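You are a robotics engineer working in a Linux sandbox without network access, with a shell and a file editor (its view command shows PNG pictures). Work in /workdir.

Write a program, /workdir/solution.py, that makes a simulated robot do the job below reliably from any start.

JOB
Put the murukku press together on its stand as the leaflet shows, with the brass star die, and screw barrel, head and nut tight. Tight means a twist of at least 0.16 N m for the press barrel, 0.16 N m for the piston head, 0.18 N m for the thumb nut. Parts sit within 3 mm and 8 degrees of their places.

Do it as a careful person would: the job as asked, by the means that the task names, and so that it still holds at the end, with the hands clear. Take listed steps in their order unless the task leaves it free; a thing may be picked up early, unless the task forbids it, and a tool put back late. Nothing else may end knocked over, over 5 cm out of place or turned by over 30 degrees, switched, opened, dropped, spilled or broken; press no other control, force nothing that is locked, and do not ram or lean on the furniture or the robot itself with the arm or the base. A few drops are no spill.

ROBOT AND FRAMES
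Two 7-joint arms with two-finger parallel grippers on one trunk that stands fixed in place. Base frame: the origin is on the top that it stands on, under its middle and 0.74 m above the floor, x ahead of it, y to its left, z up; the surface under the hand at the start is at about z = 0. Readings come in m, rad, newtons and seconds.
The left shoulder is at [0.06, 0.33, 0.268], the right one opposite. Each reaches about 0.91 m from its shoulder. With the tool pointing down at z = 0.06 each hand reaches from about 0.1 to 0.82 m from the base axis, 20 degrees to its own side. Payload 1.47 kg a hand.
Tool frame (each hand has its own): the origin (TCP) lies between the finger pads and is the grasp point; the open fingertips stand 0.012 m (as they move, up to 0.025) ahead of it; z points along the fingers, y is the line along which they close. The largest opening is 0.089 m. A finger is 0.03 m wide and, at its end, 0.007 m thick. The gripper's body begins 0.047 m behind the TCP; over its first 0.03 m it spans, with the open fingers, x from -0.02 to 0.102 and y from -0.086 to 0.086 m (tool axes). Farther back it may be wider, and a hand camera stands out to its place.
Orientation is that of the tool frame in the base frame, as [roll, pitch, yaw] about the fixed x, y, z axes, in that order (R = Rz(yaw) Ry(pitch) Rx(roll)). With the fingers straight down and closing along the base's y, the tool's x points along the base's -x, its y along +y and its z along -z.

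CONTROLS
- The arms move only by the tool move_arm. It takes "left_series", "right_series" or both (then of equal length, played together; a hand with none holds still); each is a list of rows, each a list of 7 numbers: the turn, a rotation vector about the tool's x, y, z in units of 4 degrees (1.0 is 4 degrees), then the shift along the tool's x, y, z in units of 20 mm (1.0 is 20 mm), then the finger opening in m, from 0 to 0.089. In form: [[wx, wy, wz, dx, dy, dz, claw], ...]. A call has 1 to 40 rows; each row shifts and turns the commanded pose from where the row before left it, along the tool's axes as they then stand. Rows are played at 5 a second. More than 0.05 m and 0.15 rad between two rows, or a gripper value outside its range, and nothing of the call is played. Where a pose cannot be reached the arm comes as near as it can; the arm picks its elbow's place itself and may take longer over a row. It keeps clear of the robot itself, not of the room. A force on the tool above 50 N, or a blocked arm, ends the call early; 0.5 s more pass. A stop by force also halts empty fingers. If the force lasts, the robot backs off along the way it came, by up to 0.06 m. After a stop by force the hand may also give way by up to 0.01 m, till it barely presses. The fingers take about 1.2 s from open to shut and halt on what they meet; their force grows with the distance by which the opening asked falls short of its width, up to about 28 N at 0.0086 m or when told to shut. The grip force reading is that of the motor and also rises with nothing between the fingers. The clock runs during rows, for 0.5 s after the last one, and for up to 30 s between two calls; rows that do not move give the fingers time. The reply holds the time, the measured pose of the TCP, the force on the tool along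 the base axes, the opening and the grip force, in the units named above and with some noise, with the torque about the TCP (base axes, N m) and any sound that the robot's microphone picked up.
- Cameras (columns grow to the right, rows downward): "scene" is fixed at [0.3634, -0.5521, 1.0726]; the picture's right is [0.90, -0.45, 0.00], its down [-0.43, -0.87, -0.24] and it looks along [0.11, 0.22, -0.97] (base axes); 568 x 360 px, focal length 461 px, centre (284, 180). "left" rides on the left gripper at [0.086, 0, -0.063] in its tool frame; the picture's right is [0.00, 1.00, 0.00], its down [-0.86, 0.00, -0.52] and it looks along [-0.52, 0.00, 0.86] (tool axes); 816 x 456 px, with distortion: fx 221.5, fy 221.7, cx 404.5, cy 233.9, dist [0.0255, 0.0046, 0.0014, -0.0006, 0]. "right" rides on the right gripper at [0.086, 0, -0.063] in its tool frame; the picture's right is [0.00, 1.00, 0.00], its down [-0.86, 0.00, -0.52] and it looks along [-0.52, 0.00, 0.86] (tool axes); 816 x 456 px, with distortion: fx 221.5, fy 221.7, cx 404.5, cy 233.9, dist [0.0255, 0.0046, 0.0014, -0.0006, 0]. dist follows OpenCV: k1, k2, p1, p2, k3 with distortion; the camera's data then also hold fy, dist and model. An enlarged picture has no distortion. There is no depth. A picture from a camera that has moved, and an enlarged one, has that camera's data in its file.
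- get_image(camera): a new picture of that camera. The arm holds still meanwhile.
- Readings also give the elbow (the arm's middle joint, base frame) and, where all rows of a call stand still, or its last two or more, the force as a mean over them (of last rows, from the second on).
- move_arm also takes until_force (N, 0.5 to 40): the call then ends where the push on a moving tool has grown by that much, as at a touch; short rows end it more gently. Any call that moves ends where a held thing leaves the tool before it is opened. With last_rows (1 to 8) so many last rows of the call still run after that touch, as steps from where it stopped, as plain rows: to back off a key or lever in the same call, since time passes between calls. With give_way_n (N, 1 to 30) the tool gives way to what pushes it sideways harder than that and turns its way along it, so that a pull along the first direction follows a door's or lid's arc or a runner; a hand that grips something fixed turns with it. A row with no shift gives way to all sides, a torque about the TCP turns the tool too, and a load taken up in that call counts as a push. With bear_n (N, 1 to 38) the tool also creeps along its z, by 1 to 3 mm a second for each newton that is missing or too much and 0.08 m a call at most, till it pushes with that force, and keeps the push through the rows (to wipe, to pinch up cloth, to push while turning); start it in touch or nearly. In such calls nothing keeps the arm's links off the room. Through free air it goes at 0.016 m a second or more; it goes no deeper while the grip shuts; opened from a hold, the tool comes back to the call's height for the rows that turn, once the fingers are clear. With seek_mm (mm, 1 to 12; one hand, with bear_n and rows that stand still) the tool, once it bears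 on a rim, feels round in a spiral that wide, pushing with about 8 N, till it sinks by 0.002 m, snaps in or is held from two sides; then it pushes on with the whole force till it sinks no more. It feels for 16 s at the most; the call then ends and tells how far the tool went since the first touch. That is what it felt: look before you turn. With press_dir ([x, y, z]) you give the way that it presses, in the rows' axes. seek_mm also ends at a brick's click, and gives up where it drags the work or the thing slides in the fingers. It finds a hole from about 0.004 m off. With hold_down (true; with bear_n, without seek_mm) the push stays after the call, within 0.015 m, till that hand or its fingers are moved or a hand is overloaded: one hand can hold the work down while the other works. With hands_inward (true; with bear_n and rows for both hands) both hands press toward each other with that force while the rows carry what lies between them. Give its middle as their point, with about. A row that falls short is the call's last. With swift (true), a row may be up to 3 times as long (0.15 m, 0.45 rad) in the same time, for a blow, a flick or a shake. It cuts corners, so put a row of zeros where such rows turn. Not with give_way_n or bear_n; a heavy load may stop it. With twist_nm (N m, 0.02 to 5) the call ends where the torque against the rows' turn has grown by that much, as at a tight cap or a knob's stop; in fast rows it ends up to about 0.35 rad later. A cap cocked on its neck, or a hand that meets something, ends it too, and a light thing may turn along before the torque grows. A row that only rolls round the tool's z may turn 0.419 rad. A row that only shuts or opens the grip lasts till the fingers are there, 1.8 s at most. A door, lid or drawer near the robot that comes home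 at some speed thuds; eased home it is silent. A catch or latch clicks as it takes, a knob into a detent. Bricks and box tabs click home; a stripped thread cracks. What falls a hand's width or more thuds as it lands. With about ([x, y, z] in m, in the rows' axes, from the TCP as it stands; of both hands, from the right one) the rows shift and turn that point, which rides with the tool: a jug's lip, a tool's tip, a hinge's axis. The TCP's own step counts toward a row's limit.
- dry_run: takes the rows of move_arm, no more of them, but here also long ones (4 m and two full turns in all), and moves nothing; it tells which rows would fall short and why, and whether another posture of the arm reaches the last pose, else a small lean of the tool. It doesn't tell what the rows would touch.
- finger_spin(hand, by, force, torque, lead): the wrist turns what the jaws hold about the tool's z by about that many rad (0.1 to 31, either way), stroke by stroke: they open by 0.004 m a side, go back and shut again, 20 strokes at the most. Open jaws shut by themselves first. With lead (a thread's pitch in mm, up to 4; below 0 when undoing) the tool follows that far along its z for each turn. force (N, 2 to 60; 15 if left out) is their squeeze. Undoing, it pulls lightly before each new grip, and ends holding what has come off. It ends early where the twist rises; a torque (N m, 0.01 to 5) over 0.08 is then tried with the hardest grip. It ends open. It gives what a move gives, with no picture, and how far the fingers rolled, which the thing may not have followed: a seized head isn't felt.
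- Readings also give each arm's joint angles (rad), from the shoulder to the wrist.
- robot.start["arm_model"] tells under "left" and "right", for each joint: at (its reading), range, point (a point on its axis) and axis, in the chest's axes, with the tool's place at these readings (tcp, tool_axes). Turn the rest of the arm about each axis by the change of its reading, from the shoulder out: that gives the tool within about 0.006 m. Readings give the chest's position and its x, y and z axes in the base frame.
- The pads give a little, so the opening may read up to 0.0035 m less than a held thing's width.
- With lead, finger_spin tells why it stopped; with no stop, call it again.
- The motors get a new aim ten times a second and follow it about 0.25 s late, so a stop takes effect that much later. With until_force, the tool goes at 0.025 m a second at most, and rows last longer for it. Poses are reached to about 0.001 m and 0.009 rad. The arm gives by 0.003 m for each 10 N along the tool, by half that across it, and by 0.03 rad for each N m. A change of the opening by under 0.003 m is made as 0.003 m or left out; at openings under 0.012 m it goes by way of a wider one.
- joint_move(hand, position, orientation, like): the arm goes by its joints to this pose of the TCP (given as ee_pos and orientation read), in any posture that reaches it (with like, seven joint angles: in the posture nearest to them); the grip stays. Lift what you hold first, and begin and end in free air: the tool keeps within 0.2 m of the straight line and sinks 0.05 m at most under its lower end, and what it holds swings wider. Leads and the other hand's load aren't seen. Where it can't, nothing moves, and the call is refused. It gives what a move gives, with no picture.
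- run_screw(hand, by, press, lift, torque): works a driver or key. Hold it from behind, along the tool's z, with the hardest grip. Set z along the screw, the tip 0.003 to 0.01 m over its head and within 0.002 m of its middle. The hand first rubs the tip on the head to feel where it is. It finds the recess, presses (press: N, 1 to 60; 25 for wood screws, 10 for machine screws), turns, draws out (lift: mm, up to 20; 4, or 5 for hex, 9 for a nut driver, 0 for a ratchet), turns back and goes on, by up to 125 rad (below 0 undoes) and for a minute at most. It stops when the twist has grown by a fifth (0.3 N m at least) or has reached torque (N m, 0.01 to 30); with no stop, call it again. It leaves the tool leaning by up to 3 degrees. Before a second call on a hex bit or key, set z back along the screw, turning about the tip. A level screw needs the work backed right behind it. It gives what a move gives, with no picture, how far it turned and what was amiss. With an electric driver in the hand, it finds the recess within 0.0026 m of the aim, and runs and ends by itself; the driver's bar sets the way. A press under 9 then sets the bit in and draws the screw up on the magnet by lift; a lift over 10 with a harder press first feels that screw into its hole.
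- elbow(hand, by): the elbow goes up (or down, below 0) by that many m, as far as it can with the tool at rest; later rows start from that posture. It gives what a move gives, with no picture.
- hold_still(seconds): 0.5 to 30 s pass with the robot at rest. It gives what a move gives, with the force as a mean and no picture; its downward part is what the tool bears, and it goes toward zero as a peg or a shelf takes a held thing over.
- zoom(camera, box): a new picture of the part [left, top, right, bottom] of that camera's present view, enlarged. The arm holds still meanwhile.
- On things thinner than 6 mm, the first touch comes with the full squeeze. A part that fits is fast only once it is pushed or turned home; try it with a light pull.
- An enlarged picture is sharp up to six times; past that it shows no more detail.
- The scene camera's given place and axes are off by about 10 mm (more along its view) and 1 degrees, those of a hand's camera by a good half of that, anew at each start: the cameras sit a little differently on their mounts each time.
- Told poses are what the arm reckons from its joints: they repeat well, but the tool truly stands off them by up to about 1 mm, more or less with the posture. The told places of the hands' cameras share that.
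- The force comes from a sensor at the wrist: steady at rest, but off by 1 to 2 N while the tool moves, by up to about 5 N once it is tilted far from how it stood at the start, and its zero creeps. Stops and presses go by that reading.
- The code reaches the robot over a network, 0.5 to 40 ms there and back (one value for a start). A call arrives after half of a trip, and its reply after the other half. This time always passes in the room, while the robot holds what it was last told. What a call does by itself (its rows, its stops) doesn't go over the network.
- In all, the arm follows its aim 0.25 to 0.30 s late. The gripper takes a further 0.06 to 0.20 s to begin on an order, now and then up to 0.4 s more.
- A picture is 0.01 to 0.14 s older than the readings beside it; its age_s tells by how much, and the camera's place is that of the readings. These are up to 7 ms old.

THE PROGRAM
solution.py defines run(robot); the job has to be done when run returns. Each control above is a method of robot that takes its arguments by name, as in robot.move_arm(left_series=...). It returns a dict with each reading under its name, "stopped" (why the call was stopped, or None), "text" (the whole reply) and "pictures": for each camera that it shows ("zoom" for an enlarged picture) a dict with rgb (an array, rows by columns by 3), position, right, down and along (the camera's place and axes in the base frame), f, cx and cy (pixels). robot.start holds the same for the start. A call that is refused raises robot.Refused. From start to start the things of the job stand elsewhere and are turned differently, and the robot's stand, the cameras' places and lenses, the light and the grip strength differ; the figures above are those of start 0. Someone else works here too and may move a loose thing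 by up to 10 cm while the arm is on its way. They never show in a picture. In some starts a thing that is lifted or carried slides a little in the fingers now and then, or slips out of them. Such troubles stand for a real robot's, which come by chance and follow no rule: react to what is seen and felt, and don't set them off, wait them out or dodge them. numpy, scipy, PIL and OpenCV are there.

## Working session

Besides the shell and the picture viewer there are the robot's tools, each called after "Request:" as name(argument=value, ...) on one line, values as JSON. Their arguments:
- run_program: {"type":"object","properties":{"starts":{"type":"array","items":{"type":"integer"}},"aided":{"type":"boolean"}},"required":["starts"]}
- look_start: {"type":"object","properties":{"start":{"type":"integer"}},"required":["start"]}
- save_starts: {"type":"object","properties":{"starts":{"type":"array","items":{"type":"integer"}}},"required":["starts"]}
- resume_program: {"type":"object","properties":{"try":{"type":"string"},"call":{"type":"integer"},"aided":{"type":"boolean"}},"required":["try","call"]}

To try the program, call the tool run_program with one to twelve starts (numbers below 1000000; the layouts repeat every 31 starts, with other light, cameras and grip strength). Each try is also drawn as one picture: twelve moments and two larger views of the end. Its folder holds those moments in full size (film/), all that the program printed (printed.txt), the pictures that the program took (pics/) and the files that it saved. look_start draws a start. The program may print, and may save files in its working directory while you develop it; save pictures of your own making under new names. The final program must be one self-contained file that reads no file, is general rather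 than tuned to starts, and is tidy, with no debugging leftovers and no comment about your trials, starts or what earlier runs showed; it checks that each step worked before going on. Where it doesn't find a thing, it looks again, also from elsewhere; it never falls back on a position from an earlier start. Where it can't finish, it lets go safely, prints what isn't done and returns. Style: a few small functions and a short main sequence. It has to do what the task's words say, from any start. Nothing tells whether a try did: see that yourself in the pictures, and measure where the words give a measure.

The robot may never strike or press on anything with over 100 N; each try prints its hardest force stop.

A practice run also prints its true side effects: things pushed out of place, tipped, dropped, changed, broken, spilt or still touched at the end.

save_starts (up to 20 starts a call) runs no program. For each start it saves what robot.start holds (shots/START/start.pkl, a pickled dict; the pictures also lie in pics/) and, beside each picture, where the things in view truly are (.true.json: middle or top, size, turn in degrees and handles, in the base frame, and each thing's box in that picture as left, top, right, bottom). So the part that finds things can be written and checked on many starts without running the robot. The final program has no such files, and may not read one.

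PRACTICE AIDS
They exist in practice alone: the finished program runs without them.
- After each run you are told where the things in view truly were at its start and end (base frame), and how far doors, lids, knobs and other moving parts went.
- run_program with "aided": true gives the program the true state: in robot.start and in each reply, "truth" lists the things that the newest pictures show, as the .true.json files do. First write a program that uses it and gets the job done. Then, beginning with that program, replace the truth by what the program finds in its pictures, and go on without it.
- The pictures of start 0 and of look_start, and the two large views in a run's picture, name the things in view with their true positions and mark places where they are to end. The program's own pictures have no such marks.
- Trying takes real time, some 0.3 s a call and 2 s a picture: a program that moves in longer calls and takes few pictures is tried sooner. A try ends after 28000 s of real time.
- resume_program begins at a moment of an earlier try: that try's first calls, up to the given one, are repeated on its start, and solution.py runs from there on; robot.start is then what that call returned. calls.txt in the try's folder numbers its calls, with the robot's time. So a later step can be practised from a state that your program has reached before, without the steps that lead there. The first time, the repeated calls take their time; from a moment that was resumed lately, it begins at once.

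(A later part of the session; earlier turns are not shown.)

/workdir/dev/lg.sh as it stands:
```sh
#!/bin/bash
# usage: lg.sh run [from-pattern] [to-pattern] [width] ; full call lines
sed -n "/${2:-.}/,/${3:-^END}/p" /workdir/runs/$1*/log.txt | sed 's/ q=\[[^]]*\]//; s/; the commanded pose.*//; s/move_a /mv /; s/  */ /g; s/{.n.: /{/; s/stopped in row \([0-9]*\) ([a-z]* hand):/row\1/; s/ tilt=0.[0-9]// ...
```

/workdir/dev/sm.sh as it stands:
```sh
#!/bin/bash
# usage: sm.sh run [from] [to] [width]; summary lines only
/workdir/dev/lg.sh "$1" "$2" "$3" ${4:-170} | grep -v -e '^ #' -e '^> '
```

```bash
cd /workdir; dev/lg.sh 027_start28 "STEP 2" "STEP 4" 200 | grep -v '^ *fit' | head -120
```

```text
==== STEP 2 barrel in the ring call 105 real 201 cpu 52
 = choose_plan barrel left False
> inspect barrel left
> calibrate left
 #107 mv r {16} t=206 p=[0.2979 -0.4104 0.55 ] yaw=161 f=[0.6 0. -0.1] tq=[-0.01 0.11 -0.01] w=0.0000 g=23 
 #109 mv l {16} t=210 p=[0.4149 -0.1987 0.2402] yaw=90 f=[0.1 -0.4 -0.4] tq=[0.06 0.02 0. ] w=0.0887 g=0 
 #112 mv l {26} t=216 p=[0.4155 -0.1483 0.1389] yaw=-120 f=[0.5 0.2 -0.7] tq=[-0.03 0.07 0. ] w=0.0887 g=0 
 #113 mv l {1} t=217 p=[0.417 -0.1496 0.1407] yaw=-120 f=[0.3 0.2 -0.4] tq=[-0.03 0.04 -0.01] w=0.0887 g=0 
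 #116 mv l {40} t=226 p=[0.32 -0.1237 0.2222] yaw=-15 f=[0.3 -0.1 -0.4] tq=[0.02 0.04 0. ] w=0.0887 g=0 
 #117 mv l {1} t=227 p=[0.32 -0.1237 0.2222] yaw=-15 f=[0.1 -0.1 -0.4] tq=[0.01 0.02 -0.01] w=0.0887 g=0 
 #118 mv l {1} t=228 p=[0.3196 -0.1233 0.2199] yaw=-15 f=[0.5 0.2 -0.4] tq=[-0.02 0.08 0. ] w=0.0887 g=0 
 #121 mv l {30} t=234 p=[0.5123 -0.1757 0.1392] yaw=165 f=[0. 0.3 -0.3] tq=[-0.03 0. -0.01] w=0.0887 g=0 
 = fit_mounting 1.00 [-0.0028 0.0004 -0.0052 -0.0062 0.0084 0.0035]
 #124 mv l {12} t=238 p=[0.2644 0.1157 0.1391] yaw=180 f=[0.1 0.4 -0.3] tq=[-0.06 0.02 -0.01] w=0.0887 g=0 
 #127 mv l {20} t=243 p=[0.2645 0.1159 0.1395] yaw=60 f=[-0.1 0.1 -0.5] tq=[-0.01 -0.01 0. ] w=0.0887 g=0 
 = inspect barrel True [0.2611 0.1141 0.0376] tilt 89.0 true [0.261, 0.113, 0.037] tilt 90 yaw -152.0
 = choose_plan barrel left False
> pick barrel left
 #130 mv l {14} t=250 p=[0.3013 0.0415 0.1027] tilt=39.3 yaw=118 f=[0. 0.3 -0.8] tq=[0.03 0.03 0.01] w=0.0639 g=0 
> last_look barrel left
 #132 mv l {1} t=251 p=[0.2919 0.0575 0.0795] tilt=39.3 yaw=118 f=[0.2 0.4 -0.5] tq=[0. 0.05 0.04] w=0.0639 g=0 
 #133 mv l {14, until_force: 6} t=254 p=[0.2796 0.08 0.0478] tilt=39.3 yaw=118 f=[0. 0.1 -0.6] tq=[0.04 0.02 0. ] w=0.0639 g=0 
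 #134 mv l {1} t=256 p=[0.2795 0.0799 0.0479] tilt=39.2 yaw=118 f=[0. 0.3 -0.3] tq=[0.01 0.02 0.03] w=0.0496 g=27 
 #135 mv l {5} t=257 p=[0.2801 0.0797 0.0881] tilt=39.1 yaw=118 f=[0.2 -0.1 -2.7] tq=[-0.05 -0.02 0. ] w=0.0496 g=28 
> put_down left
 #137 mv l {21} t=264 p=[0.2453 -0.1777 0.1256] tilt=49.8 yaw=105 f=[0. -0.2 -3.1] tq=[-0.01 0. -0.02] w=0.0496 g=28 
 #138 mv l {1} t=265 p=[0.2456 -0.1779 0.1276] tilt=49.8 yaw=105 f=[0.2 0.5 -2.3] tq=[-0.01 0.04 -0.04] w=0.0496 g=28 
> look_in_hand left
 = look_in_hand barrel True slid [0.0003 -0.0005 0.0031 -0.016 0.0104 -0.0002] [0.2491 -0.1877 0.0913] true [0.247, -0.188, 0.09] tilt 1 yaw 115.0
 #140 mv l {3} t=266 p=[0.2449 -0.179 0.0994] tilt=49.6 yaw=105 f=[0. 0.3 -2.7] tq=[-0.04 0. -0.03] w=0.0496 g=27 
 #141 mv l {27, until_force: 4.0} t=270 p=[0.2459 -0.1788 0.0861] tilt=49.6 yaw=105 f=[0.7 0.7 -2.3] tq=[-0.06 0.04 -0.08] w=0.0496 g=27 row16 FORCE
 #142 mv l {1} t=271 p=[0.2459 -0.1789 0.0861] tilt=49.6 yaw=105 f=[0.7 0.6 -0.2] tq=[-0.08 0.06 -0.11] w=0.0639 g=0 
 #143 mv l {5} t=272 p=[0.2312 -0.1276 0.1313] tilt=49.6 yaw=105 f=[0.2 0.4 -0.4] tq=[-0.08 0.01 -0.04] w=0.0639 g=0 
 = choose_plan barrel right True
> inspect barrel right
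> calibrate right
 #145 mv l {20} t=278 p=[0.1726 0.1059 0.5499] yaw=117 f=[0. 0.2 -0.6] tq=[-0.02 0. -0.01] w=0.0639 g=0 
 #146 mv l {1} t=279 p=[0.1737 0.1071 0.5502] yaw=117 f=[0.6 0.8 -1. ] tq=[-0.1 0.09 -0.01] w=0.0639 g=0 
 #148 mv r {14} t=284 p=[0.2503 -0.1884 0.1676] yaw=-150 f=[0.4 0.1 0. ] tq=[-0.03 0.06 -0.01] w=0.0883 g=0 
 #151 mv r {23} t=289 p=[0.2505 -0.1883 0.1676] yaw=-15 f=[0.4 0.3 -0.2] tq=[-0.05 0.08 -0.01] w=0.0883 g=0 
 = inspect barrel True [0.2475 -0.1877 0.0475] tilt 0.0 true [0.248, -0.188, 0.048] tilt 0 yaw 114.0
 = choose_plan barrel right True
> pick barrel right
 #154 mv r {20} t=295 p=[0.2491 -0.1877 0.1619] yaw=-137 f=[0.5 0.2 0.2] tq=[-0.03 0.08 -0.01] w=0.0635 g=0 
> last_look barrel right
 #156 mv r {1} t=296 p=[0.2483 -0.1873 0.1323] yaw=-137 f=[0.5 0.1 -0.2] tq=[-0.02 0.08 -0.01] w=0.0635 g=0 
 #157 mv r {14, until_force: 6} t=300 p=[0.2487 -0.1875 0.0919] yaw=-137 f=[0.4 0.3 0.1] tq=[-0.05 0.07 -0.01] w=0.0635 g=0 
 #158 mv r {1} t=301 p=[0.2487 -0.1875 0.0919] yaw=-137 f=[0.8 0.2 0.2] tq=[-0.07 0.14 -0.02] w=0.0499 g=28 
 #159 mv r {5} t=303 p=[0.2484 -0.1878 0.1313] yaw=-137 f=[0.8 0.2 -2.5] tq=[-0.04 0.13 -0.01] w=0.0499 g=28 
 #161 mv r {8} t=305 p=[0.4179 -0.1493 0.1495] yaw=-150 f=[0.5 0.1 -2.5] tq=[-0.02 0.08 -0.01] w=0.0499 g=28 
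 #162 mv r {1} t=306 p=[0.4157 -0.1489 0.15 ] yaw=-150 f=[0.5 0.2 -2.3] tq=[-0.04 0.09 -0.01] w=0.0499 g=27 
> check_press right
> look_in_hand right
 = look_in_hand barrel True slid [-0.0035 -0.0018 -0.0014 -0.0043 -0.0143 -0.0001] [0.4117 -0.1506 0.1042] true [0.415, -0.149, 0.105] tilt 0 yaw 100.0
 #165 mv r {2} t=307 p=[0.4204 -0.1475 0.1309] yaw=-150 f=[0.8 0. -2.4] tq=[-0.01 0.12 -0.01] w=0.0499 g=28 
> seat right
 #166 mv r {1} t=308 p=[0.4202 -0.1475 0.131 ] yaw=-150 f=[0.5 0.1 -2.5] tq=[-0.02 0.08 -0.01] w=0.0499 g=27 
 #167 mv r {20, until_force: 4.0} t=311 p=[0.4205 -0.1479 0.1241] yaw=-150 f=[0.6 0.2 -2.4] tq=[-0.06 0.13 -0.01] w=0.0499 g=27 row10 FORCE
 = foot_height 0.0309
 #168 mv r {1} t=312 p=[0.421 -0.1477 0.1244] yaw=-150 f=[0.7 0.3 -0.1] tq=[-0.05 0.11 -0.01] w=0.0635 g=0 
 #169 mv r {5} t=313 p=[0.4211 -0.148 0.1944] yaw=-150 f=[0.5 0.3 -0.3] tq=[-0.06 0.08 -0.02] w=0.0635 g=0 
==== STEP 3 barrel tight call 169 real 317 cpu 65
> run_down barrel
 #171 mv r {3} t=315 p=[0.416 -0.1493 0.1606] yaw=-150 f=[0.5 0.3 0. ] tq=[-0.05 0.09 -0.01] w=0.0635 g=0 
 #174 mv r {8} t=317 p=[0.417 -0.1496 0.161 ] yaw=0 f=[0.6 0.4 -0.1] tq=[-0.07 0.09 -0.01] w=0.0635 g=0 
 #175 mv r {14, until_force: 6} t=320 p=[0.4169 -0.1488 0.1204] yaw=-0 f=[0.4 0.2 0.2] tq=[-0.05 0.07 -0.01] w=0.0635 g=0 
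 #176 mv r {1} t=322 p=[0.4167 -0.1493 0.12 ] yaw=-0 f=[0.3 -0.4 0.2] tq=[0.01 0.08 -0.01] w=0.0496 g=28 
 #177 mv r {36, bear_n: 4, twist_nm: 0.08} t=332 p=[0.4164 -0.1492 0.1179] yaw=60 f=[0. -2. 4.3] tq=[-0.1 0.08 0. ] w=0.0496 g=28 
 #178 mv r {1} t=334 p=[0.4162 -0.1493 0.1178] yaw=60 f=[0.5 0.5 0.1] tq=[-0.08 0.08 0. ] w=0.0620 g=0 
 #179 mv r {1} t=334 p=[0.4164 -0.1494 0.119 ] yaw=60 f=[0.7 0.3 -0.1] tq=[-0.05 0.1 -0.01] w=0.0620 g=0 
 #180 mv r {14} t=338 p=[0.4163 -0.1493 0.1185] yaw=0 f=[0.5 0.3 0. ] tq=[-0.05 0.08 -0.01] w=0.0620 g=0 
 #181 mv r {1} t=339 p=[0.4163 -0.1495 0.1186] yaw=0 f=[0.3 0. 0.2] tq=[0. 0.06 0. ] w=0.0499 g=27 
 #182 mv r {36, bear_n: 4, twist_nm: 0.08} t=349 p=[0.4172 -0.1488 0.117 ] yaw=60 f=[-0.7 -0.5 5.5] tq=[-0.03 0.18 0.01] w=0.0499 g=28 
 #183 mv r {1} t=350 p=[0.4171 -0.1489 0.1169] yaw=60 f=[0.5 0.3 -0.1] tq=[-0.05 0.09 -0.01] w=0.0617 g=0 
 #184 mv r {1} t=351 p=[0.4158 -0.1495 0.1159] yaw=60 f=[0.6 0.1 0.2] tq=[-0.02 0.09 -0.01] w=0.0617 g=0 
 #185 mv r {14} t=354 p=[0.4151 -0.1494 0.1154] yaw=0 f=[0.6 0.2 0.1] tq=[-0.03 0.1 -0.01] w=0.0617 g=0 
 #186 mv r {1} t=356 p=[0.4151 -0.1489 0.1164] yaw=0 f=[0.2 1. -0.2] tq=[-0.1 0.04 -0.01] w=0.0499 g=28 
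 #187 mv r {36, bear_n: 4, twist_nm: 0.08} t=366 p=[0.415 -0.1502 0.1148] yaw=60 f=[-1.4 -1.1 3.8] tq=[-0.01 0.13 0.01] w=0.0499 g=27 
 #188 mv r {1} t=368 p=[0.4146 -0.1505 0.1146] yaw=60 f=[0.4 0.3 0.1] tq=[-0.06 0.07 -0.01] w=0.0617 g=0 
 #189 mv r {1} t=369 p=[0.4167 -0.1485 0.1147] yaw=60 f=[0.3 0.4 -0.1] tq=[-0.07 0.05 -0.01] w=0.0617 g=0 
 #190 mv r {1} t=369 p=[0.4165 -0.1495 0.1158] yaw=60 f=[0.3 0.2 -0.4] tq=[-0.03 0.04 -0.01] w=0.0617 g=0 
 #191 mv r {14} t=373 p=[0.4165 -0.149 0.1162] yaw=-0 f=[0.4 0.2 -0.3] tq=[-0.04 0.07 -0.01] w=0.0617 g=0 
 #192 mv r {1} t=374 p=[0.4164 -0.149 0.1163] yaw=-0 f=[0.5 0.1 -0.1] tq=[-0.03 0.1 -0.02] w=0.0496 g=28 
 #193 mv r {36, bear_n: 4, twist_nm: 0.08} t=382 p=[0.4159 -0.149 0.1155] yaw=-174 f=[0.1 -1.3 0.5] tq=[-0.15 0. -0.05] w=0.0496 g=28 row23 the torque grew by the amount asked
 #194 mv r {1} t=384 p=[0.416 -0.1477 0.1154] yaw=-174 f=[0.5 0.4 -0.1] tq=[-0.06 0.08 0. ] w=0.0620 g=0 
 #195 mv r {1} t=384 p=[0.416 -0.1477 0.1155] yaw=-174 f=[0.6 0.3 -0.1] tq=[-0.04 0.1 0. ] w=0.0620 g=0 
 #196 mv r {9} t=387 p=[0.4158 -0.1488 0.1153] yaw=0 f=[0.6 0.6 -0.2] tq=[-0.1 0.1 -0.01] w=0.0620 g=0 
 #197 mv r {1} t=388 p=[0.4157 -0.149 0.1153] yaw=0 f=[0.5 -0.1 0. ] tq=[-0.04 0.09 -0.01] w=0.0499 g=28 
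 #198 mv r {36, bear_n: 4, twist_nm: 0.08} t=390 p=[0.4164 -0.148 0.1154] yaw=-5 f=[0.6 -0.6 0.1] tq=[-0.02 0.07 0.01] w=0.0499 g=28 row5 the torque grew by the amount asked
 #199 mv r {1} t=391 p=[0.4164 -0.148 0.1153] yaw=-5 f=[0.5 0.2 0.1] tq=[-0.03 0.09 0. ] w=0.0617 g=0 
 #200 mv r {1} t=391 p=[0.4156 -0.1492 0.114 ] yaw=-5 f=[0.5 0.1 0.1] tq=[-0.02 0.08 -0.01] w=0.0617 g=0 
 #201 mv r {2} t=392 p=[0.4159 -0.149 0.1145] yaw=-0 f=[0.6 0.2 0. ] tq=[-0.04 0.1 -0.02] w=0.0617 g=0 
 #202 mv r {2} t=393 p=[0.4159 -0.149 0.155 ] yaw=0 f=[0.5 0.4 -0.1] tq=[-0.06 0.09 -0.01] w=0.0617 g=0 
> tighten_under_palm barrel
 #204 mv r {26} t=399 p=[0.4156 -0.149 0.1522] yaw=-150 f=[0.5 0.3 -0.2] tq=[-0.05 0.08 -0.01] w=0.0577 g=0 
 #207 mv r {8} t=402 p=[0.4159 -0.1488 0.1522] yaw=0 f=[0.7 0.3 0.2] tq=[-0.04 0.11 -0.02] w=0.0577 g=0 
 #208 mv r {23, until_force: 6} t=407 p=[0.416 -0.1493 0.0831] yaw=-0 f=[0.6 0.1 0. ] tq=[-0.02 0.1 -0.01] w=0.0577 g=0 
 #209 mv r {17, until_force: 3} t=410 p=[0.4158 -0.1489 0.0729] yaw=-0 f=[0.6 0.5 0. ] tq=[-0.04 0.1 -0.01] w=0.0577 g=0 row13 FORCE
 #210 mv r {1} t=411 p=[0.4157 -0.1491 0.0733] yaw=-0 f=[1.2 2.6 0.1] tq=[-0.01 0.09 0. ] w=0.0549 g=27 
 #211 mv r {10, bear_n: 14} t=414 p=[0.4162 -0.1488 0.0731] yaw=-0 f=[-5.1 -1.2 14.1] tq=[-0.19 0.21 -0.01] w=0.0549 g=27 
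 #212 mv r {40, twist_nm: 0.24, bear_n: 14} t=416 p=[0.4163 -0.1489 0.0731] yaw=-6 f=[0.1 0.5 1.2] tq=[-0.04 0.06 0.01] w=0.0549 g=27 row6 the torque grew by the amount asked
 #213 mv r {1} t=417 p=[0.4163 -0.1489 0.0731] yaw=-6 f=[0.5 0. -0.1] tq=[0. 0.08 -0.02] w=0.0577 g=0 
 #214 mv r {1} t=418 p=[0.4163 -0.1488 0.0742] yaw=-6 f=[0.4 0. 0. ] tq=[-0.01 0.07 -0.01] w=0.0577 g=0 
 #215 mv r {2} t=419 p=[0.4164 -0.1487 0.0741] yaw=0 f=[0.5 0.2 0.1] tq=[-0.03 0.09 -0.01] w=0.0577 g=0 
 #216 mv r {4} t=420 p=[0.4162 -0.1488 0.1535] yaw=-0 f=[0.3 0.1 -0.5] tq=[-0.03 0.07 -0.01] w=0.0577 g=0 
==== STEP 4 head on the barrel call 216 real 421 cpu 65
```

```bash
cd /workdir; ls runs/027_start28; dev/lg.sh 027_start28 "STEP 5" "TROUBLE" 190 | grep -v -e '^ *fit' | awk 'NR>22' | grep -v 'mv r {1} ' | head -100
```

```text
calls.txt
ck.pkl
film
film.png
log.txt
pics
printed.txt
shots.pkl
solution.py
start.pkl
 #285 mv r {14} t=575 p=[0.4166 -0.1497 0.129 ] yaw=0 f=[0.6 0.3 -0.1] tq=[-0.05 0.11 -0.01] w=0.0704 g=0 
 #287 mv r {36, bear_n: 4, twist_nm: 0.08} t=582 p=[0.4179 -0.1496 0.1283] yaw=174 f=[-0.5 -0.5 1.6] tq=[-0.02 0.14 -0.03] w=0.0580 g=28 row25 the torque grew by the amount asked
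 #290 mv r {9} t=587 p=[0.4163 -0.1485 0.1291] yaw=0 f=[0.5 0. -0.1] tq=[-0.02 0.08 -0.02] w=0.0698 g=0 
 #292 mv r {36, bear_n: 4, twist_nm: 0.08} t=590 p=[0.4163 -0.1483 0.129 ] yaw=-5 f=[0.7 -0.7 0.4] tq=[-0.07 0.11 -0.07] w=0.0577 g=28 row5 the torque grew by the amount asked
 #295 mv r {2} t=593 p=[0.4166 -0.149 0.1288] yaw=0 f=[0.6 0.2 0. ] tq=[-0.04 0.1 -0.01] w=0.0704 g=0 
 #296 mv r {3} t=594 p=[0.4166 -0.1486 0.1689] yaw=0 f=[1. 0.2 -0.3] tq=[-0.04 0.16 -0.02] w=0.0704 g=0 
> tighten_under_palm head
 #298 mv r {26} t=600 p=[0.4162 -0.1485 0.2025] yaw=-150 f=[0.7 0.3 -0.2] tq=[-0.06 0.12 -0.02] w=0.0663 g=0 
 #301 mv r {8} t=602 p=[0.4163 -0.1486 0.2025] yaw=0 f=[0.9 0.1 -0.1] tq=[-0.02 0.15 -0.01] w=0.0663 g=0 
 #302 mv r {23, until_force: 6} t=608 p=[0.4164 -0.1492 0.1331] yaw=0 f=[0.8 0.3 -0.1] tq=[-0.06 0.14 -0.01] w=0.0663 g=0 
 #303 mv r {18, until_force: 3} t=612 p=[0.4167 -0.1485 0.1203] yaw=0 f=[0.4 -0.3 1. ] tq=[-0.03 0.14 -0.01] w=0.0663 g=0 row17 FORCE
 #305 mv r {10, bear_n: 14} t=616 p=[0.4178 -0.148 0.1203] yaw=0 f=[-3.6 -1.4 13.9] tq=[-0.14 0.14 -0.04] w=0.0573 g=28 
 #306 mv r {40, twist_nm: 0.24, bear_n: 14} t=618 p=[0.4177 -0.1474 0.1205] yaw=-4 f=[-0.2 0.1 1. ] tq=[-0.06 0.1 -0.02] w=0.0573 g=27 row5 the torque grew by the amount asked
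 #309 mv r {2} t=620 p=[0.4162 -0.149 0.1211] yaw=0 f=[1.1 0.4 0.1] tq=[-0.05 0.18 -0.01] w=0.0657 g=0 
 #310 mv r {4} t=622 p=[0.4162 -0.1494 0.2015] yaw=0 f=[1. 0.4 0.1] tq=[-0.07 0.16 -0.02] w=0.0657 g=0 
==== STEP 6 crank on the square call 310 real 644 cpu 76
 = choose_plan crank right False
> inspect crank right
> calibrate right
 #312 mv r {14} t=629 p=[0.7426 -0.4272 0.1389] yaw=-45 f=[0.8 0.2 0.1] tq=[-0.03 0.12 -0.01] w=0.0887 g=0 
 #316 mv r {23} t=635 p=[0.742 -0.4286 0.1399] yaw=-180 f=[0.8 0.5 0.2] tq=[-0.07 0.13 -0.02] w=0.0887 g=0 
 = inspect crank True [0.7407 -0.4274 0.023 ] tilt 0.0 true [0.741, -0.429, 0.023] tilt 0 yaw -155.0
 = choose_plan crank right False
> pick crank right
 #319 mv r {4} t=643 p=[0.7121 -0.4407 0.117 ] yaw=175 f=[0.7 0.1 0.1] tq=[-0.02 0.12 -0.01] w=0.0335 g=0 
> last_look crank right
 #322 mv r {14, until_force: 6} t=647 p=[0.7122 -0.4408 0.0466] yaw=175 f=[0.5 0.3 0. ] tq=[-0.05 0.08 -0.01] w=0.0335 g=0 
 #324 mv r {4} t=650 p=[0.712 -0.4406 0.0866] yaw=175 f=[0.5 0.3 -1. ] tq=[-0.05 0.1 -0.01] w=0.0205 g=28 
> put_down right
 #326 mv r {20} t=656 p=[0.3139 -0.3506 0.0864] yaw=-180 f=[0.7 0.3 -0.6] tq=[-0.06 0.11 -0.01] w=0.0205 g=29 
> look_in_hand right
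 = look_in_hand crank True slid [0.0011 0.0001 0.0041 -0.0014 0.0318 -0.0026] [0.3432 -0.3343 0.0672] true [0.342, -0.335, 0.064] tilt 0 yaw -150.0
 #328 mv r {4} t=658 p=[0.3116 -0.3506 0.0557] tilt=1.6 yaw=-180 f=[0.5 0.6 -0.4] tq=[-0.1 0.1 -0.01] w=0.0205 g=28 
 #329 mv r {27, until_force: 4.0} t=661 p=[0.3126 -0.3511 0.0454] tilt=1.5 yaw=-180 f=[0.5 0.3 0.3] tq=[-0.07 0.15 -0.01] w=0.0205 g=28 row13 FORCE
 #331 mv r {5} t=664 p=[0.3102 -0.3502 0.1156] tilt=1.8 yaw=-180 f=[0.5 0.4 0.2] tq=[-0.06 0.09 -0.02] w=0.0341 g=0 
 = choose_plan crank right True
> inspect crank right
> calibrate right
 #333 mv r {5} t=667 p=[0.3418 -0.3342 0.1404] yaw=165 f=[0.5 0.3 0.3] tq=[-0.05 0.08 -0.02] w=0.0887 g=0 
 #336 mv r {23} t=672 p=[0.3417 -0.3349 0.1409] yaw=30 f=[0.6 0.4 0.1] tq=[-0.07 0.11 -0.01] w=0.0887 g=0 
 = inspect crank True [0.3415 -0.3345 0.023 ] tilt 0.0 true [0.341, -0.336, 0.023] tilt 0 yaw -150.0
 = choose_plan crank right True
> pick crank right
 #339 mv r {29} t=681 p=[0.3684 -0.3193 0.0975] yaw=-150 f=[0.7 0.3 0.3] tq=[-0.05 0.11 -0.02] w=0.0353 g=0 
> last_look crank right
 #342 mv r {14, until_force: 6} t=685 p=[0.369 -0.3195 0.0263] yaw=-151 f=[0.8 0.1 0.4] tq=[-0.02 0.14 -0.01] w=0.0353 g=0 
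 #344 mv r {4} t=688 p=[0.3682 -0.3187 0.0669] yaw=-151 f=[0.5 0.1 -0.5] tq=[-0.02 0.08 -0.02] w=0.0189 g=28 
 #347 mv r {28} t=695 p=[0.4171 -0.1502 0.2188] yaw=-15 f=[0.6 0.2 -0.4] tq=[-0.03 0.14 -0.01] w=0.0189 g=27 
> check_press right
> look_in_hand right
 = look_in_hand crank True slid [0.0026 -0.0009 -0.0009 -0.0084 -0.0296 -0.005 ] [0.4492 -0.1592 0.214 ] true [0.448, -0.158, 0.215] tilt 0 yaw -15.0
 #350 mv r {2} t=697 p=[0.4158 -0.1489 0.2003] tilt=1.9 yaw=-15 f=[0.8 0.6 -0.6] tq=[-0.09 0.15 -0.01] w=0.0189 g=27 
> seat right
 #353 mv r {34, until_force: 4.0} t=701 p=[0.414 -0.1486 0.1924] tilt=2.0 yaw=-15 f=[0.4 0. 0.9] tq=[-0.05 0.15 -0.01] w=0.0189 g=28 row11 FORCE
 = foot_height 0.1637
 #356 mv r {30, until_force: 4.0} t=707 p=[0.4159 -0.1485 0.1798] tilt=1.6 yaw=-15 f=[2.1 -0.1 0.3] tq=[-0.08 0.13 -0.01] w=0.0189 g=28 row20 FORCE
 = foot_height 0.1511
 = foot_height 0.1511
 #357 mv r {38, bear_n: 4, twist_nm: 0.06} t=715 p=[0.4154 -0.1485 0.1792] tilt=1.3 yaw=-115 f=[2.9 -0.1 3.5] tq=[-0.02 0.07 -0.01] w=0.0189 g=27 
 #358 mv r {10, bear_n: 6} t=718 p=[0.4154 -0.1483 0.1791] tilt=1.2 yaw=-115 f=[2.9 0. 5.1] tq=[-0.05 0.02 -0.01] w=0.0189 g=28 
 = foot_height 0.1505
 #359 mv r {38, bear_n: 4, twist_nm: 0.06} t=723 p=[0.4159 -0.148 0.173 ] tilt=1.5 yaw=-57 f=[1.8 1.2 -0.5] tq=[-0.04 0.11 -0.02] w=0.0189 g=28 row25 the torque grew by the amount asked
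 #360 mv r {10, bear_n: 6} t=726 p=[0.416 -0.1479 0.1689] tilt=1.3 yaw=-57 f=[1.5 0.7 4. ] tq=[-0.04 0.07 -0.01] w=0.0189 g=28 
 = foot_height 0.1402
 = foot_height 0.1402
 #362 mv r {5} t=729 p=[0.4172 -0.149 0.2368] tilt=1.4 yaw=-57 f=[0.8 0.3 0.2] tq=[-0.05 0.13 -0.02] w=0.0353 g=0 
==== STEP 7 washer on the stud call 363 real 741 cpu 90
 = choose_plan washer right True
> inspect washer right
> calibrate right
 #365 mv r {12} t=736 p=[0.6348 -0.4105 0.1398] yaw=-105 f=[0.9 0.5 0.3] tq=[-0.07 0.15 -0.01] w=0.0887 g=0 
 #369 mv r {26} t=743 p=[0.6349 -0.4085 0.1401] yaw=120 f=[0.7 0.5 0.3] tq=[-0.08 0.12 -0.01] w=0.0887 g=0 
 = inspect washer True [0.6363 -0.4098 0.0225] tilt 0.0 true [0.636, -0.41, 0.023] tilt 0 yaw -45.0
 = choose_plan washer right True
> pick washer right
 #372 mv r {10} t=750 p=[0.6352 -0.4095 0.1135] yaw=166 f=[0.7 0.4 0. ] tq=[-0.07 0.11 -0.01] w=0.0363 g=0 
> last_look washer right
 #375 mv r {14, until_force: 6} t=754 p=[0.6355 -0.4092 0.0426] yaw=165 f=[1. 0.5 0.4] tq=[-0.08 0.15 -0.01] w=0.0363 g=0 
 #377 mv r {4} t=757 p=[0.6358 -0.4087 0.0832] yaw=165 f=[1.1 0.7 0. ] tq=[-0.1 0.18 -0.01] w=0.0211 g=28 
 #379 mv r {30} t=764 p=[0.4154 -0.1489 0.2121] yaw=-60 f=[0.9 0.7 0.2] tq=[-0.11 0.14 0. ] w=0.0211 g=28 
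> check_press right
> look_in_hand right
 = look_in_hand washer False slid [0. 0. 0. 0. 0. 0.] [0.4154 -0.1489 0.1914] true [0.414, -0.147, 0.193] tilt 0 yaw 89.0
PRINT Setback: the washer sits askew in the fingers.
> recover
> put_down right
 #384 mv r {15} t=774 p=[0.3583 -0.3086 0.063 ] yaw=-45 f=[0.9 0.4 0.2] tq=[-0.06 0.13 -0.01] w=0.0211 g=28 
> look_in_hand right
 = look_in_hand washer True slid [0.0013 -0.0013 0.0003 0.0738 0.0737 -0.0006] [0.3596 -0.3102 0.0427] true [0.357, -0.308, 0.044] tilt 0 yaw 104.0
 #386 mv r {3} t=775 p=[0.3564 -0.3051 0.0374] tilt=6.2 yaw=-45 f=[0.9 0.5 0.5] tq=[-0.07 0.16 -0.03] w=0.0211 g=28 
 #387 mv r {27, until_force: 4.0} t=778 p=[0.3564 -0.3056 0.0272] tilt=6.1 yaw=-45 f=[0.7 0.5 0.5] tq=[-0.08 0.15 -0.02] w=0.0211 g=28 row12 FORCE
 #389 mv r {5} t=781 p=[0.3507 -0.3 0.0968] tilt=6.2 yaw=-45 f=[0.7 0.6 0.6] tq=[-0.07 0.12 -0.03] w=0.0360 g=0 
 #391 mv r {4} t=783 p=[0.3466 -0.2967 0.1467] tilt=6.2 yaw=-45 f=[1. 0.5 0.4] tq=[-0.07 0.16 -0.03] w=0.0360 g=0 
 = choose_plan washer right True
> inspect washer right
> calibrate right
 #393 mv r {8} t=793 p=[0.3587 -0.3091 0.1397] yaw=-75 f=[0.9 0.3 0.5] tq=[-0.05 0.14 -0.01] w=0.0887 g=0 
 #396 mv r {30} t=800 p=[0.3588 -0.3091 0.1396] yaw=120 f=[0.7 0.4 0.3] tq=[-0.06 0.11 -0.01] w=0.0887 g=0 
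 = inspect washer True [0.3549 -0.3048 0.0015] tilt 0.0 true [0.355, -0.305, 0.002] tilt 0 yaw 98.0
 = choose_plan washer None False
```

```bash
cd /workdir; dev/lg.sh 027_start2/ "STEP 7" "TROUBLE" 190 | head -90
```

```text
sed: can't read /workdir/runs/027_start2/*/log.txt: No such file or directory
```

```bash
cd /workdir; sed -i 's#/workdir/runs/$1\*/log.txt#/workdir/runs/$1/log.txt#' dev/lg.sh; dev/lg.sh 027_start2 "STEP 7" "TROUBLE" 190 | head -90; dev/sm.sh 027_start3 . "STEP 2" 170 | head -70
```

```text
==== STEP 7 washer on the stud call 423 real 742 cpu 82
 = choose_plan washer right True
> gauge_stack right
> calibrate right
 #425 mv l {15} t=739 p=[0.271 0.1948 0.5498] yaw=147 f=[0.5 0. 0.2] tq=[-0.01 0.09 0. ] w=0.0352 g=0 
 #427 mv r {14} t=743 p=[0.1744 -0.0447 0.2565] yaw=-90 f=[0.8 -0.1 -0.4] tq=[0.04 0.11 -0.01] w=0.0888 g=0 
 #428 mv r {1} t=744 p=[0.1759 -0.0436 0.2582] yaw=-90 f=[0.5 -0.2 -0.4] tq=[0.04 0.06 -0.01] w=0.0888 g=0 
 #431 mv r {24} t=749 p=[0.14 -0.0783 0.2583] yaw=45 f=[0.6 -0.2 -0.2] tq=[0.04 0.09 -0.01] w=0.0888 g=0 
 fit fit_stack stand 1.00 [-0.0002 -0.0024 -0. -0. 0. 0.0171]
 fit fit_stack press 0.80 [-0. 0.0007 -0. 0. 0. 0.0494]
 = gauge_stack [0.1747 -0.0452 0. ] stand [0.1747 -0.0469] true [0.175, -0.045, 0.011] tilt 0 yaw 47.0 | true [0.181, -0.01, 0.162] tilt 8 yaw 78.0
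> inspect washer right
> calibrate right
 #434 mv r {14} t=753 p=[0.2595 -0.3415 0.1409] yaw=-30 f=[0.6 0.3 -0.5] tq=[-0.03 0.08 0. ] w=0.0888 g=0 
 #437 mv r {23} t=759 p=[0.2597 -0.3415 0.1405] yaw=-165 f=[0.4 0.1 -0.2] tq=[-0.01 0.05 -0.01] w=0.0888 g=0 
 = inspect washer True [0.2598 -0.3413 0.0225] tilt 0.0 true [0.26, -0.34, 0.023] tilt 0 yaw -90.0
 = choose_plan washer right True
> pick washer right
 #440 mv r {4} t=765 p=[0.2739 -0.3348 0.113 ] tilt=10.1 yaw=-157 f=[0.6 0. -0.3] tq=[0.01 0.07 0. ] w=0.0360 g=0 
 #441 mv r {1} t=766 p=[0.2745 -0.3359 0.1117] tilt=10.1 yaw=-156 f=[0.5 -0.1 -0.6] tq=[0.01 0.07 -0.01] w=0.0360 g=0 
> last_look washer right
 fit last_look washer 1.00 [-0.0022 -0.0003 -0. 0. -0. 0.0591]
 #443 mv r {1} t=767 p=[0.2699 -0.3377 0.0818] tilt=10.2 yaw=-156 f=[0.7 0.2 -0.5] tq=[-0.01 0.1 0. ] w=0.0360 g=0 
 #444 mv r {14, until_force: 6} t=770 p=[0.2635 -0.34 0.0417] tilt=10.1 yaw=-156 f=[0.5 0.2 -0.3] tq=[-0.02 0.07 -0.01] w=0.0360 g=0 
 #445 mv r {1} t=771 p=[0.2635 -0.34 0.0417] tilt=10.1 yaw=-156 f=[0.4 0. -0.2] tq=[0.01 0.04 -0.01] w=0.0208 g=28 
 #446 mv r {5} t=773 p=[0.263 -0.3398 0.0818] tilt=10.1 yaw=-156 f=[0.3 0.3 -0.5] tq=[-0.05 0.05 0. ] w=0.0208 g=28 
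 #448 mv r {17} t=777 p=[0.1734 -0.0425 0.2124] tilt=9.8 yaw=-90 f=[0.6 0. -0.3] tq=[0.01 0.08 -0.02] w=0.0208 g=28 
 #449 mv r {1} t=778 p=[0.1744 -0.0412 0.2122] tilt=10.3 yaw=-90 f=[0.3 0.4 -0.3] tq=[-0.05 0.04 -0.01] w=0.0208 g=28 
> check_press right
 fit check_press stand 0.78 [0. 0.0011 -0. 0. 0. -0.0321]
> look_in_hand right
 fit look_in_hand washer 0.74 [0. -0.003 0.0024 0.1558 -0.0006 -0.0009]
 fit look_in_hand washer 0.77 [0. -0.002 0.0033 -0.0884 0.0002 0.0005]
 fit look_in_hand washer 0.39 [0. -0.0034 0.0059 0.018 -0. -0.0001]
 fit look_in_hand washer 0.65 [0. -0.0005 0.0008 0.0476 -0.0001 -0.0002]
 fit look_in_hand washer 0.34 [0. -0.0043 0.0057 0.0582 -0.0002 -0.0003]
 = look_in_hand washer True slid [0. -0.003 0.0024 0.1558 -0.0006 -0.0009] [0.1743 -0.0481 0.1942] true [0.174, -0.044, 0.193] tilt 1 yaw -19.0
 #452 mv r {3} t=779 p=[0.1745 -0.0353 0.1894] tilt=19.1 yaw=-90 f=[0.6 0.2 -0.3] tq=[-0.03 0.07 -0.03] w=0.0208 g=28 
> seat right
 #453 mv r {1} t=780 p=[0.1745 -0.0357 0.1893] tilt=19.1 yaw=-90 f=[0.4 0.2 -0.4] tq=[-0.03 0.05 -0.02] w=0.0208 g=28 
 #454 mv r {22, until_force: 4.0} t=782 p=[0.1746 -0.0356 0.1851] tilt=19.1 yaw=-90 f=[0.4 0.1 0.3] tq=[0. 0.07 -0.03] w=0.0208 g=28 row7 FORCE
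 = foot_height 0.1669
 #455 mv r {1} t=782 p=[0.1746 -0.0356 0.1892] tilt=19.0 yaw=-90 f=[0.4 0.1 -0.4] tq=[0. 0.05 -0.02] w=0.0208 g=28 
 #456 mv r {1} t=783 p=[0.1762 -0.0353 0.189 ] tilt=19.0 yaw=-90 f=[0.2 0.1 -0.4] tq=[-0.02 0.02 -0.01] w=0.0208 g=27 
 #457 mv r {21, until_force: 4.0} t=785 p=[0.1761 -0.0351 0.1852] tilt=19.1 yaw=-90 f=[0.3 0.3 0.7] tq=[-0.05 0.06 -0.02] w=0.0208 g=28 row8 FORCE
 = foot_height 0.1670
 #458 mv r {1} t=786 p=[0.1762 -0.036 0.1889] tilt=19.0 yaw=-90 f=[0.3 0.1 -0.7] tq=[-0.03 0.05 -0.02] w=0.0208 g=28 
 #459 mv r {1} t=787 p=[0.1752 -0.0349 0.189 ] tilt=19.1 yaw=-90 f=[0.2 0. -0.7] tq=[-0.02 0.01 -0.01] w=0.0208 g=28 
 #460 mv r {21, until_force: 4.0} t=789 p=[0.1756 -0.0346 0.185 ] tilt=19.1 yaw=-90 f=[0.5 0.1 0.7] tq=[-0.06 0.12 -0.04] w=0.0208 g=28 row8 FORCE
 = foot_height 0.1668
 #461 mv r {1} t=790 p=[0.1754 -0.035 0.1889] tilt=19.0 yaw=-90 f=[0.6 0.3 -0.5] tq=[-0.05 0.08 -0.03] w=0.0208 g=28 
 #462 mv r {1} t=790 p=[0.1741 -0.0352 0.1887] tilt=18.5 yaw=-90 f=[0.3 0.2 -0.6] tq=[-0.03 0.04 -0.02] w=0.0208 g=28 
 #463 mv r {21, until_force: 4.0} t=792 p=[0.1744 -0.0351 0.1852] tilt=18.5 yaw=-90 f=[0.4 0.1 0. ] tq=[-0.05 0.04 -0.02] w=0.0208 g=28 row7 FORCE
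 = foot_height 0.1669
 #464 mv r {1} t=793 p=[0.1741 -0.0352 0.1892] tilt=18.6 yaw=-90 f=[0.8 0.1 -0.4] tq=[-0.02 0.11 -0.04] w=0.0208 g=28 
 #465 mv r {1} t=794 p=[0.173 -0.036 0.1888] tilt=19.1 yaw=-90 f=[0.5 0.3 -0.3] tq=[-0.05 0.07 -0.02] w=0.0208 g=28 
 #466 mv r {21, until_force: 4.0} t=795 p=[0.1735 -0.0353 0.1851] tilt=19.1 yaw=-90 f=[0.6 0.2 0.2] tq=[-0.04 0.08 -0.03] w=0.0208 g=28 row6 FORCE
 = foot_height 0.1669
 #467 mv r {1} t=796 p=[0.1733 -0.0358 0.1893] tilt=19.0 yaw=-90 f=[0.7 0. -0.7] tq=[-0.02 0.09 -0.03] w=0.0208 g=28 
 #468 mv r {1} t=797 p=[0.1734 -0.0368 0.1891] tilt=19.1 yaw=-90 f=[0.6 0.1 -0.6] tq=[-0.04 0.08 -0.03] w=0.0208 g=28 
 #469 mv r {21, until_force: 4.0} t=799 p=[0.1741 -0.0371 0.1845] tilt=19.1 yaw=-90 f=[0.7 -0.3 0.1] tq=[-0.03 0.05 -0.02] w=0.0208 g=28 row7 FORCE
 = foot_height 0.1663
 #470 mv r {1} t=800 p=[0.1737 -0.0371 0.1889] tilt=19.1 yaw=-90 f=[0.2 0.1 -0.4] tq=[-0.03 0.02 -0.01] w=0.0208 g=28 
 #471 mv r {1} t=800 p=[0.1744 -0.0369 0.1885] tilt=18.5 yaw=-90 f=[0.8 0.2 -0.3] tq=[-0.03 0.1 -0.03] w=0.0208 g=28 
 #472 mv r {21, until_force: 4.0} t=802 p=[0.1747 -0.0369 0.1846] tilt=18.6 yaw=-90 f=[0.3 -0.5 0.4] tq=[-0.06 0.08 -0.04] w=0.0208 g=28 row7 FORCE
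 = foot_height 0.1663
 #473 mv r {1} t=803 p=[0.1746 -0.0373 0.1886] tilt=18.6 yaw=-90 f=[0.3 0.2 -0.4] tq=[-0.03 0.04 -0.02] w=0.0208 g=28 
 #474 mv r {1} t=804 p=[0.1773 -0.0356 0.1888] tilt=19.1 yaw=-90 f=[0.5 0.1 -0.7] tq=[-0.04 0.05 -0.03] w=0.0208 g=28 
 #475 mv r {21, until_force: 4.0} t=806 p=[0.1776 -0.0354 0.1853] tilt=19.1 yaw=-90 f=[0.4 0.3 0.3] tq=[-0.03 0.04 -0.02] w=0.0208 g=28 row6 FORCE
 = foot_height 0.1671
 #476 mv r {1} t=806 p=[0.1776 -0.0357 0.1895] tilt=19.1 yaw=-90 f=[0.6 0.3 -0.5] tq=[-0.05 0.07 -0.03] w=0.0208 g=28 
 #477 mv r {1} t=807 p=[0.1764 -0.0343 0.1894] tilt=19.1 yaw=-90 f=[0.5 0. -0.3] tq=[0.01 0.06 -0.03] w=0.0208 g=28 
 #478 mv r {22, until_force: 4.0} t=809 p=[0.1771 -0.0341 0.1852] tilt=19.1 yaw=-90 f=[0.2 0.3 0.4] tq=[-0.06 0.05 -0.02] w=0.0208 g=28 row8 FORCE
 = foot_height 0.1670
 #479 mv r {1} t=810 p=[0.1768 -0.0344 0.1896] tilt=19.1 yaw=-90 f=[0.4 0.1 -0.5] tq=[-0.02 0.04 -0.02] w=0.0208 g=28 
 #480 mv r {1} t=811 p=[0.1751 -0.0336 0.1888] tilt=18.6 yaw=-90 f=[0.4 0. -0.2] tq=[0. 0.05 -0.02] w=0.0208 g=28 
 #481 mv r {21, until_force: 4.0} t=813 p=[0.1756 -0.0334 0.185 ] tilt=18.6 yaw=-90 f=[0.2 0.2 0.3] tq=[-0.05 0.01 -0.02] w=0.0208 g=28 row8 FORCE
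 = foot_height 0.1667
 #482 mv r {1} t=813 p=[0.1752 -0.0338 0.1886] tilt=18.6 yaw=-90 f=[0.6 0.3 -0.6] tq=[-0.06 0.07 -0.03] w=0.0208 g=27 
 #483 mv r {1} t=814 p=[0.1741 -0.0335 0.1887] tilt=19.1 yaw=-90 f=[0.6 0.1 -0.7] tq=[-0.02 0.07 -0.03] w=0.0208 g=28 
 #484 mv r {21, until_force: 4.0} t=816 p=[0.1735 -0.0335 0.1849] tilt=19.1 yaw=-90 f=[0.5 0.1 0.5] tq=[0. 0.05 -0.02] w=0.0208 g=28 row8 FORCE
 = foot_height 0.1667
 #485 mv r {1} t=817 p=[0.1735 -0.0334 0.1897] tilt=19.1 yaw=-90 f=[0.3 0.4 -0.7] tq=[-0.08 0.03 -0.01] w=0.0208 g=28 
 #486 mv r {1} t=818 p=[0.1721 -0.0335 0.1895] tilt=19.1 yaw=-90 f=[0.1 0.3 -0.7] tq=[-0.07 0.01 -0.01] w=0.0208 g=28 
 #487 mv r {21, until_force: 4.0} t=820 p=[0.173 -0.0336 0.1853] tilt=18.6 yaw=-90 f=[0.3 0.5 0.2] tq=[-0.07 0.04 -0.02] w=0.0208 g=28 row8 FORCE
 = foot_height 0.1670
 #488 mv r {1} t=820 p=[0.1728 -0.034 0.1896] tilt=18.6 yaw=-90 f=[0.9 0.4 -0.4] tq=[-0.06 0.1 -0.04] w=0.0208 g=28 
 #489 mv r {1} t=821 p=[0.1715 -0.0362 0.1893] tilt=19.1 yaw=-90 f=[0.3 0.3 -0.3] tq=[-0.04 0.03 -0.01] w=0.0208 g=28 
 #490 mv r {22, until_force: 4.0} t=823 p=[0.172 -0.0357 0.1853] tilt=19.1 yaw=-90 f=[0.3 0.1 0.2] tq=[-0.01 0.05 -0.03] w=0.0208 g=27 row8 FORCE
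 = foot_height 0.1671
 = fit_mounting 1.00 [-0.0009 0.0072 0.0015 -0.0049 0.0039 -0.0047]
 = identify barrel True [0.3903 0.4835 0.0383] tilt 90.0 true [0.39, 0.484, 0.037] tilt 90 yaw 56.0
 = identify ring True [0.4588 0.5992 0.0168] tilt 17.4 true [0.457, 0.6, 0.016] tilt 18 yaw -116.0
 = identify head True [0.3466 -0.183 0.0392] tilt 73.7 true [0.346, -0.183, 0.038] tilt 74 yaw -122.0
 = identify star die True [0.3149 0.4696 0.0222] tilt 0.0 true [0.315, 0.47, 0.022] tilt 0 yaw -90.0
 = identify crank True [0.3212 -0.0659 0.035 ] tilt 0.0 true [0.32, -0.065, 0.035] tilt 0 yaw 167.0
 = identify nut True [0.3174 -0.2746 0.007 ] tilt 0.0 true [0.317, -0.274, 0.007] tilt 0 yaw -52.0
 = identify copper die True [0.315 0.3878 0.0222] tilt 0.0 true [0.315, 0.39, 0.022] tilt 0 yaw -90.0
 = identify steel die True [0.316 0.5489 0.0222] tilt 0.0 true [0.315, 0.55, 0.022] tilt 0 yaw -90.0
 = identify washer True [0.2448 -0.1128 0.0225] tilt 0.0 true [0.245, -0.113, 0.023] tilt 0 yaw -105.0
==== STEP 0 ring in the stand call 41 real 87 cpu 29
 = choose_plan ring left False
 = inspect ring True [0.4576 0.5994 0.0178] tilt 15.5 true [0.457, 0.6, 0.016] tilt 18 yaw -116.0
 = choose_plan ring left False
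 fit last_look ring 0.81 [0.0003 -0.0007 0. -0. 0. -0.0122]
 fit look_in_hand ring 0.81 [-0.0007 -0.0024 -0.002 -0.1693 0.0473 -0.0001]
 = look_in_hand ring True slid [-0.0007 -0.0024 -0.002 -0.1693 0.0473 -0.0001] [0.5651 0.645 0.0464] true [0.565, 0.646, 0.048] tilt 4 yaw -117.0
 = choose_plan ring left True
 fit fit_stack stand 1.00 [-0.0001 -0.0002 0. 0. 0. 0.0273]
 = gauge_stack [0.3294 0.2215 -0. ] stand [0.3294 0.2215] true [0.329, 0.222, 0.011] tilt 0 yaw -137.0 | true [0.329, 0.222, 0.011] tilt 0 yaw -137.0
 = inspect ring True [0.5675 0.6484 0.008 ] tilt 0.0 true [0.567, 0.648, 0.008] tilt 0 yaw -117.0
 = choose_plan ring left True
 fit last_look ring 0.84 [-0.0015 0.0005 0. 0. 0. 0.0458]
 fit check_press stand 1.00 [-0.0002 -0.0001 0. 0. -0. -0.0214]
 fit look_in_hand ring 0.87 [-0.0053 0.0013 -0.0059 0.0325 0.117 -0.0001]
 = look_in_hand ring True slid [-0.0053 0.0013 -0.0059 0.0325 0.117 -0.0001] [0.3244 0.2231 0.0483] true [0.326, 0.223, 0.049] tilt 2 yaw -71.0
 = foot_height 0.0172
==== STEP 1 star die in the ring call 93 real 200 cpu 44
 = choose_plan star die left True
 = inspect star die True [0.3148 0.4696 0.0222] tilt 0.0 true [0.315, 0.47, 0.022] tilt 0 yaw -90.0
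 = choose_plan star die left True
 fit last_look star die 1.00 [-0.0009 -0.0007 0. -0. 0. -0.1434]
PRINT Setback: the left arm was stopped: row9 the held thing left the tool
 = identify star die True [0.3231 0.3446 0.0143] tilt 28.7 true [0.323, 0.344, 0.013] tilt 29 yaw -109.0
 = choose_plan star die left False
 = inspect star die True [0.3233 0.3439 0.0148] tilt 29.1 true [0.323, 0.344, 0.013] tilt 29 yaw -109.0
 = choose_plan star die left False
 fit last_look star die 1.00 [0.0007 0.0005 -0. -0. 0. -0.0068]
 fit look_in_hand star die 0.66 [-0.0025 0. -0.0031 -0.0007 -0.0361 -0.0003]
 fit look_in_hand star die 0.66 [-0.0029 0. -0.0072 -0.0006 -0.0576 -0.0006]
 fit look_in_hand star die 0.65 [-0.0024 0. -0.0022 -0. -0.3306 -0.0007]
 fit look_in_hand star die 0.58 [-0.0002 0. -0.0069 -0.0012 0.1949 -0.0003]
 fit look_in_hand star die 0.64 [-0.0016 0. -0.0019 0.0006 -0.6257 -0.0011]
 = look_in_hand star die True slid [-0.0025 0. -0.0031 -0.0007 -0.0361 -0.0003] [0.162 0.1867 0.0438] true [0.165, 0.187, 0.045] tilt 14 yaw -168.0
 = choose_plan star die None False
 = fit_mounting 1.00 [0.0008 0.0043 -0.0036 0.0021 0.0098 0.0034]
 = inspect star die True [0.167 0.1853 0.0012] tilt 0.0 true [0.167, 0.186, 0.001] tilt 0 yaw -169.0
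 = choose_plan star die None False
PRINT Setback: the star die is out of reach.
 = choose_plan star die None False
 = inspect star die True [0.167 0.1854 0.0012] tilt 0.0 true [0.167, 0.186, 0.001] tilt 0 yaw -169.0
 = choose_plan star die None False
PRINT Setback: the star die is out of reach.
 = choose_plan star die None False
 = inspect star die True [0.167 0.186 0.0012] tilt 0.0 true [0.167, 0.186, 0.001] tilt 0 yaw -169.0
 = choose_plan star die None False
PRINT Setback: the star die is out of reach.
 = choose_plan star die None False
 = inspect star die True [0.1682 0.1856 0.0012] tilt 0.0 true [0.167, 0.186, 0.001] tilt 0 yaw -169.0
 = choose_plan star die None False
PRINT Setback: the star die is out of reach.
 = choose_plan star die None False
 = inspect star die True [0.1684 0.1855 0.0012] tilt 0.0 true [0.167, 0.186, 0.001] tilt 0 yaw -169.0
 = choose_plan star die None False
PRINT Setback: the star die is out of reach.
PRINT Not done: star die in the ring, barrel in the ring, barrel tight, head on the barrel, head tight, crank on the square, washer on the stud, nut on the stud, nut tigh
END real 1433 cpu 771
```

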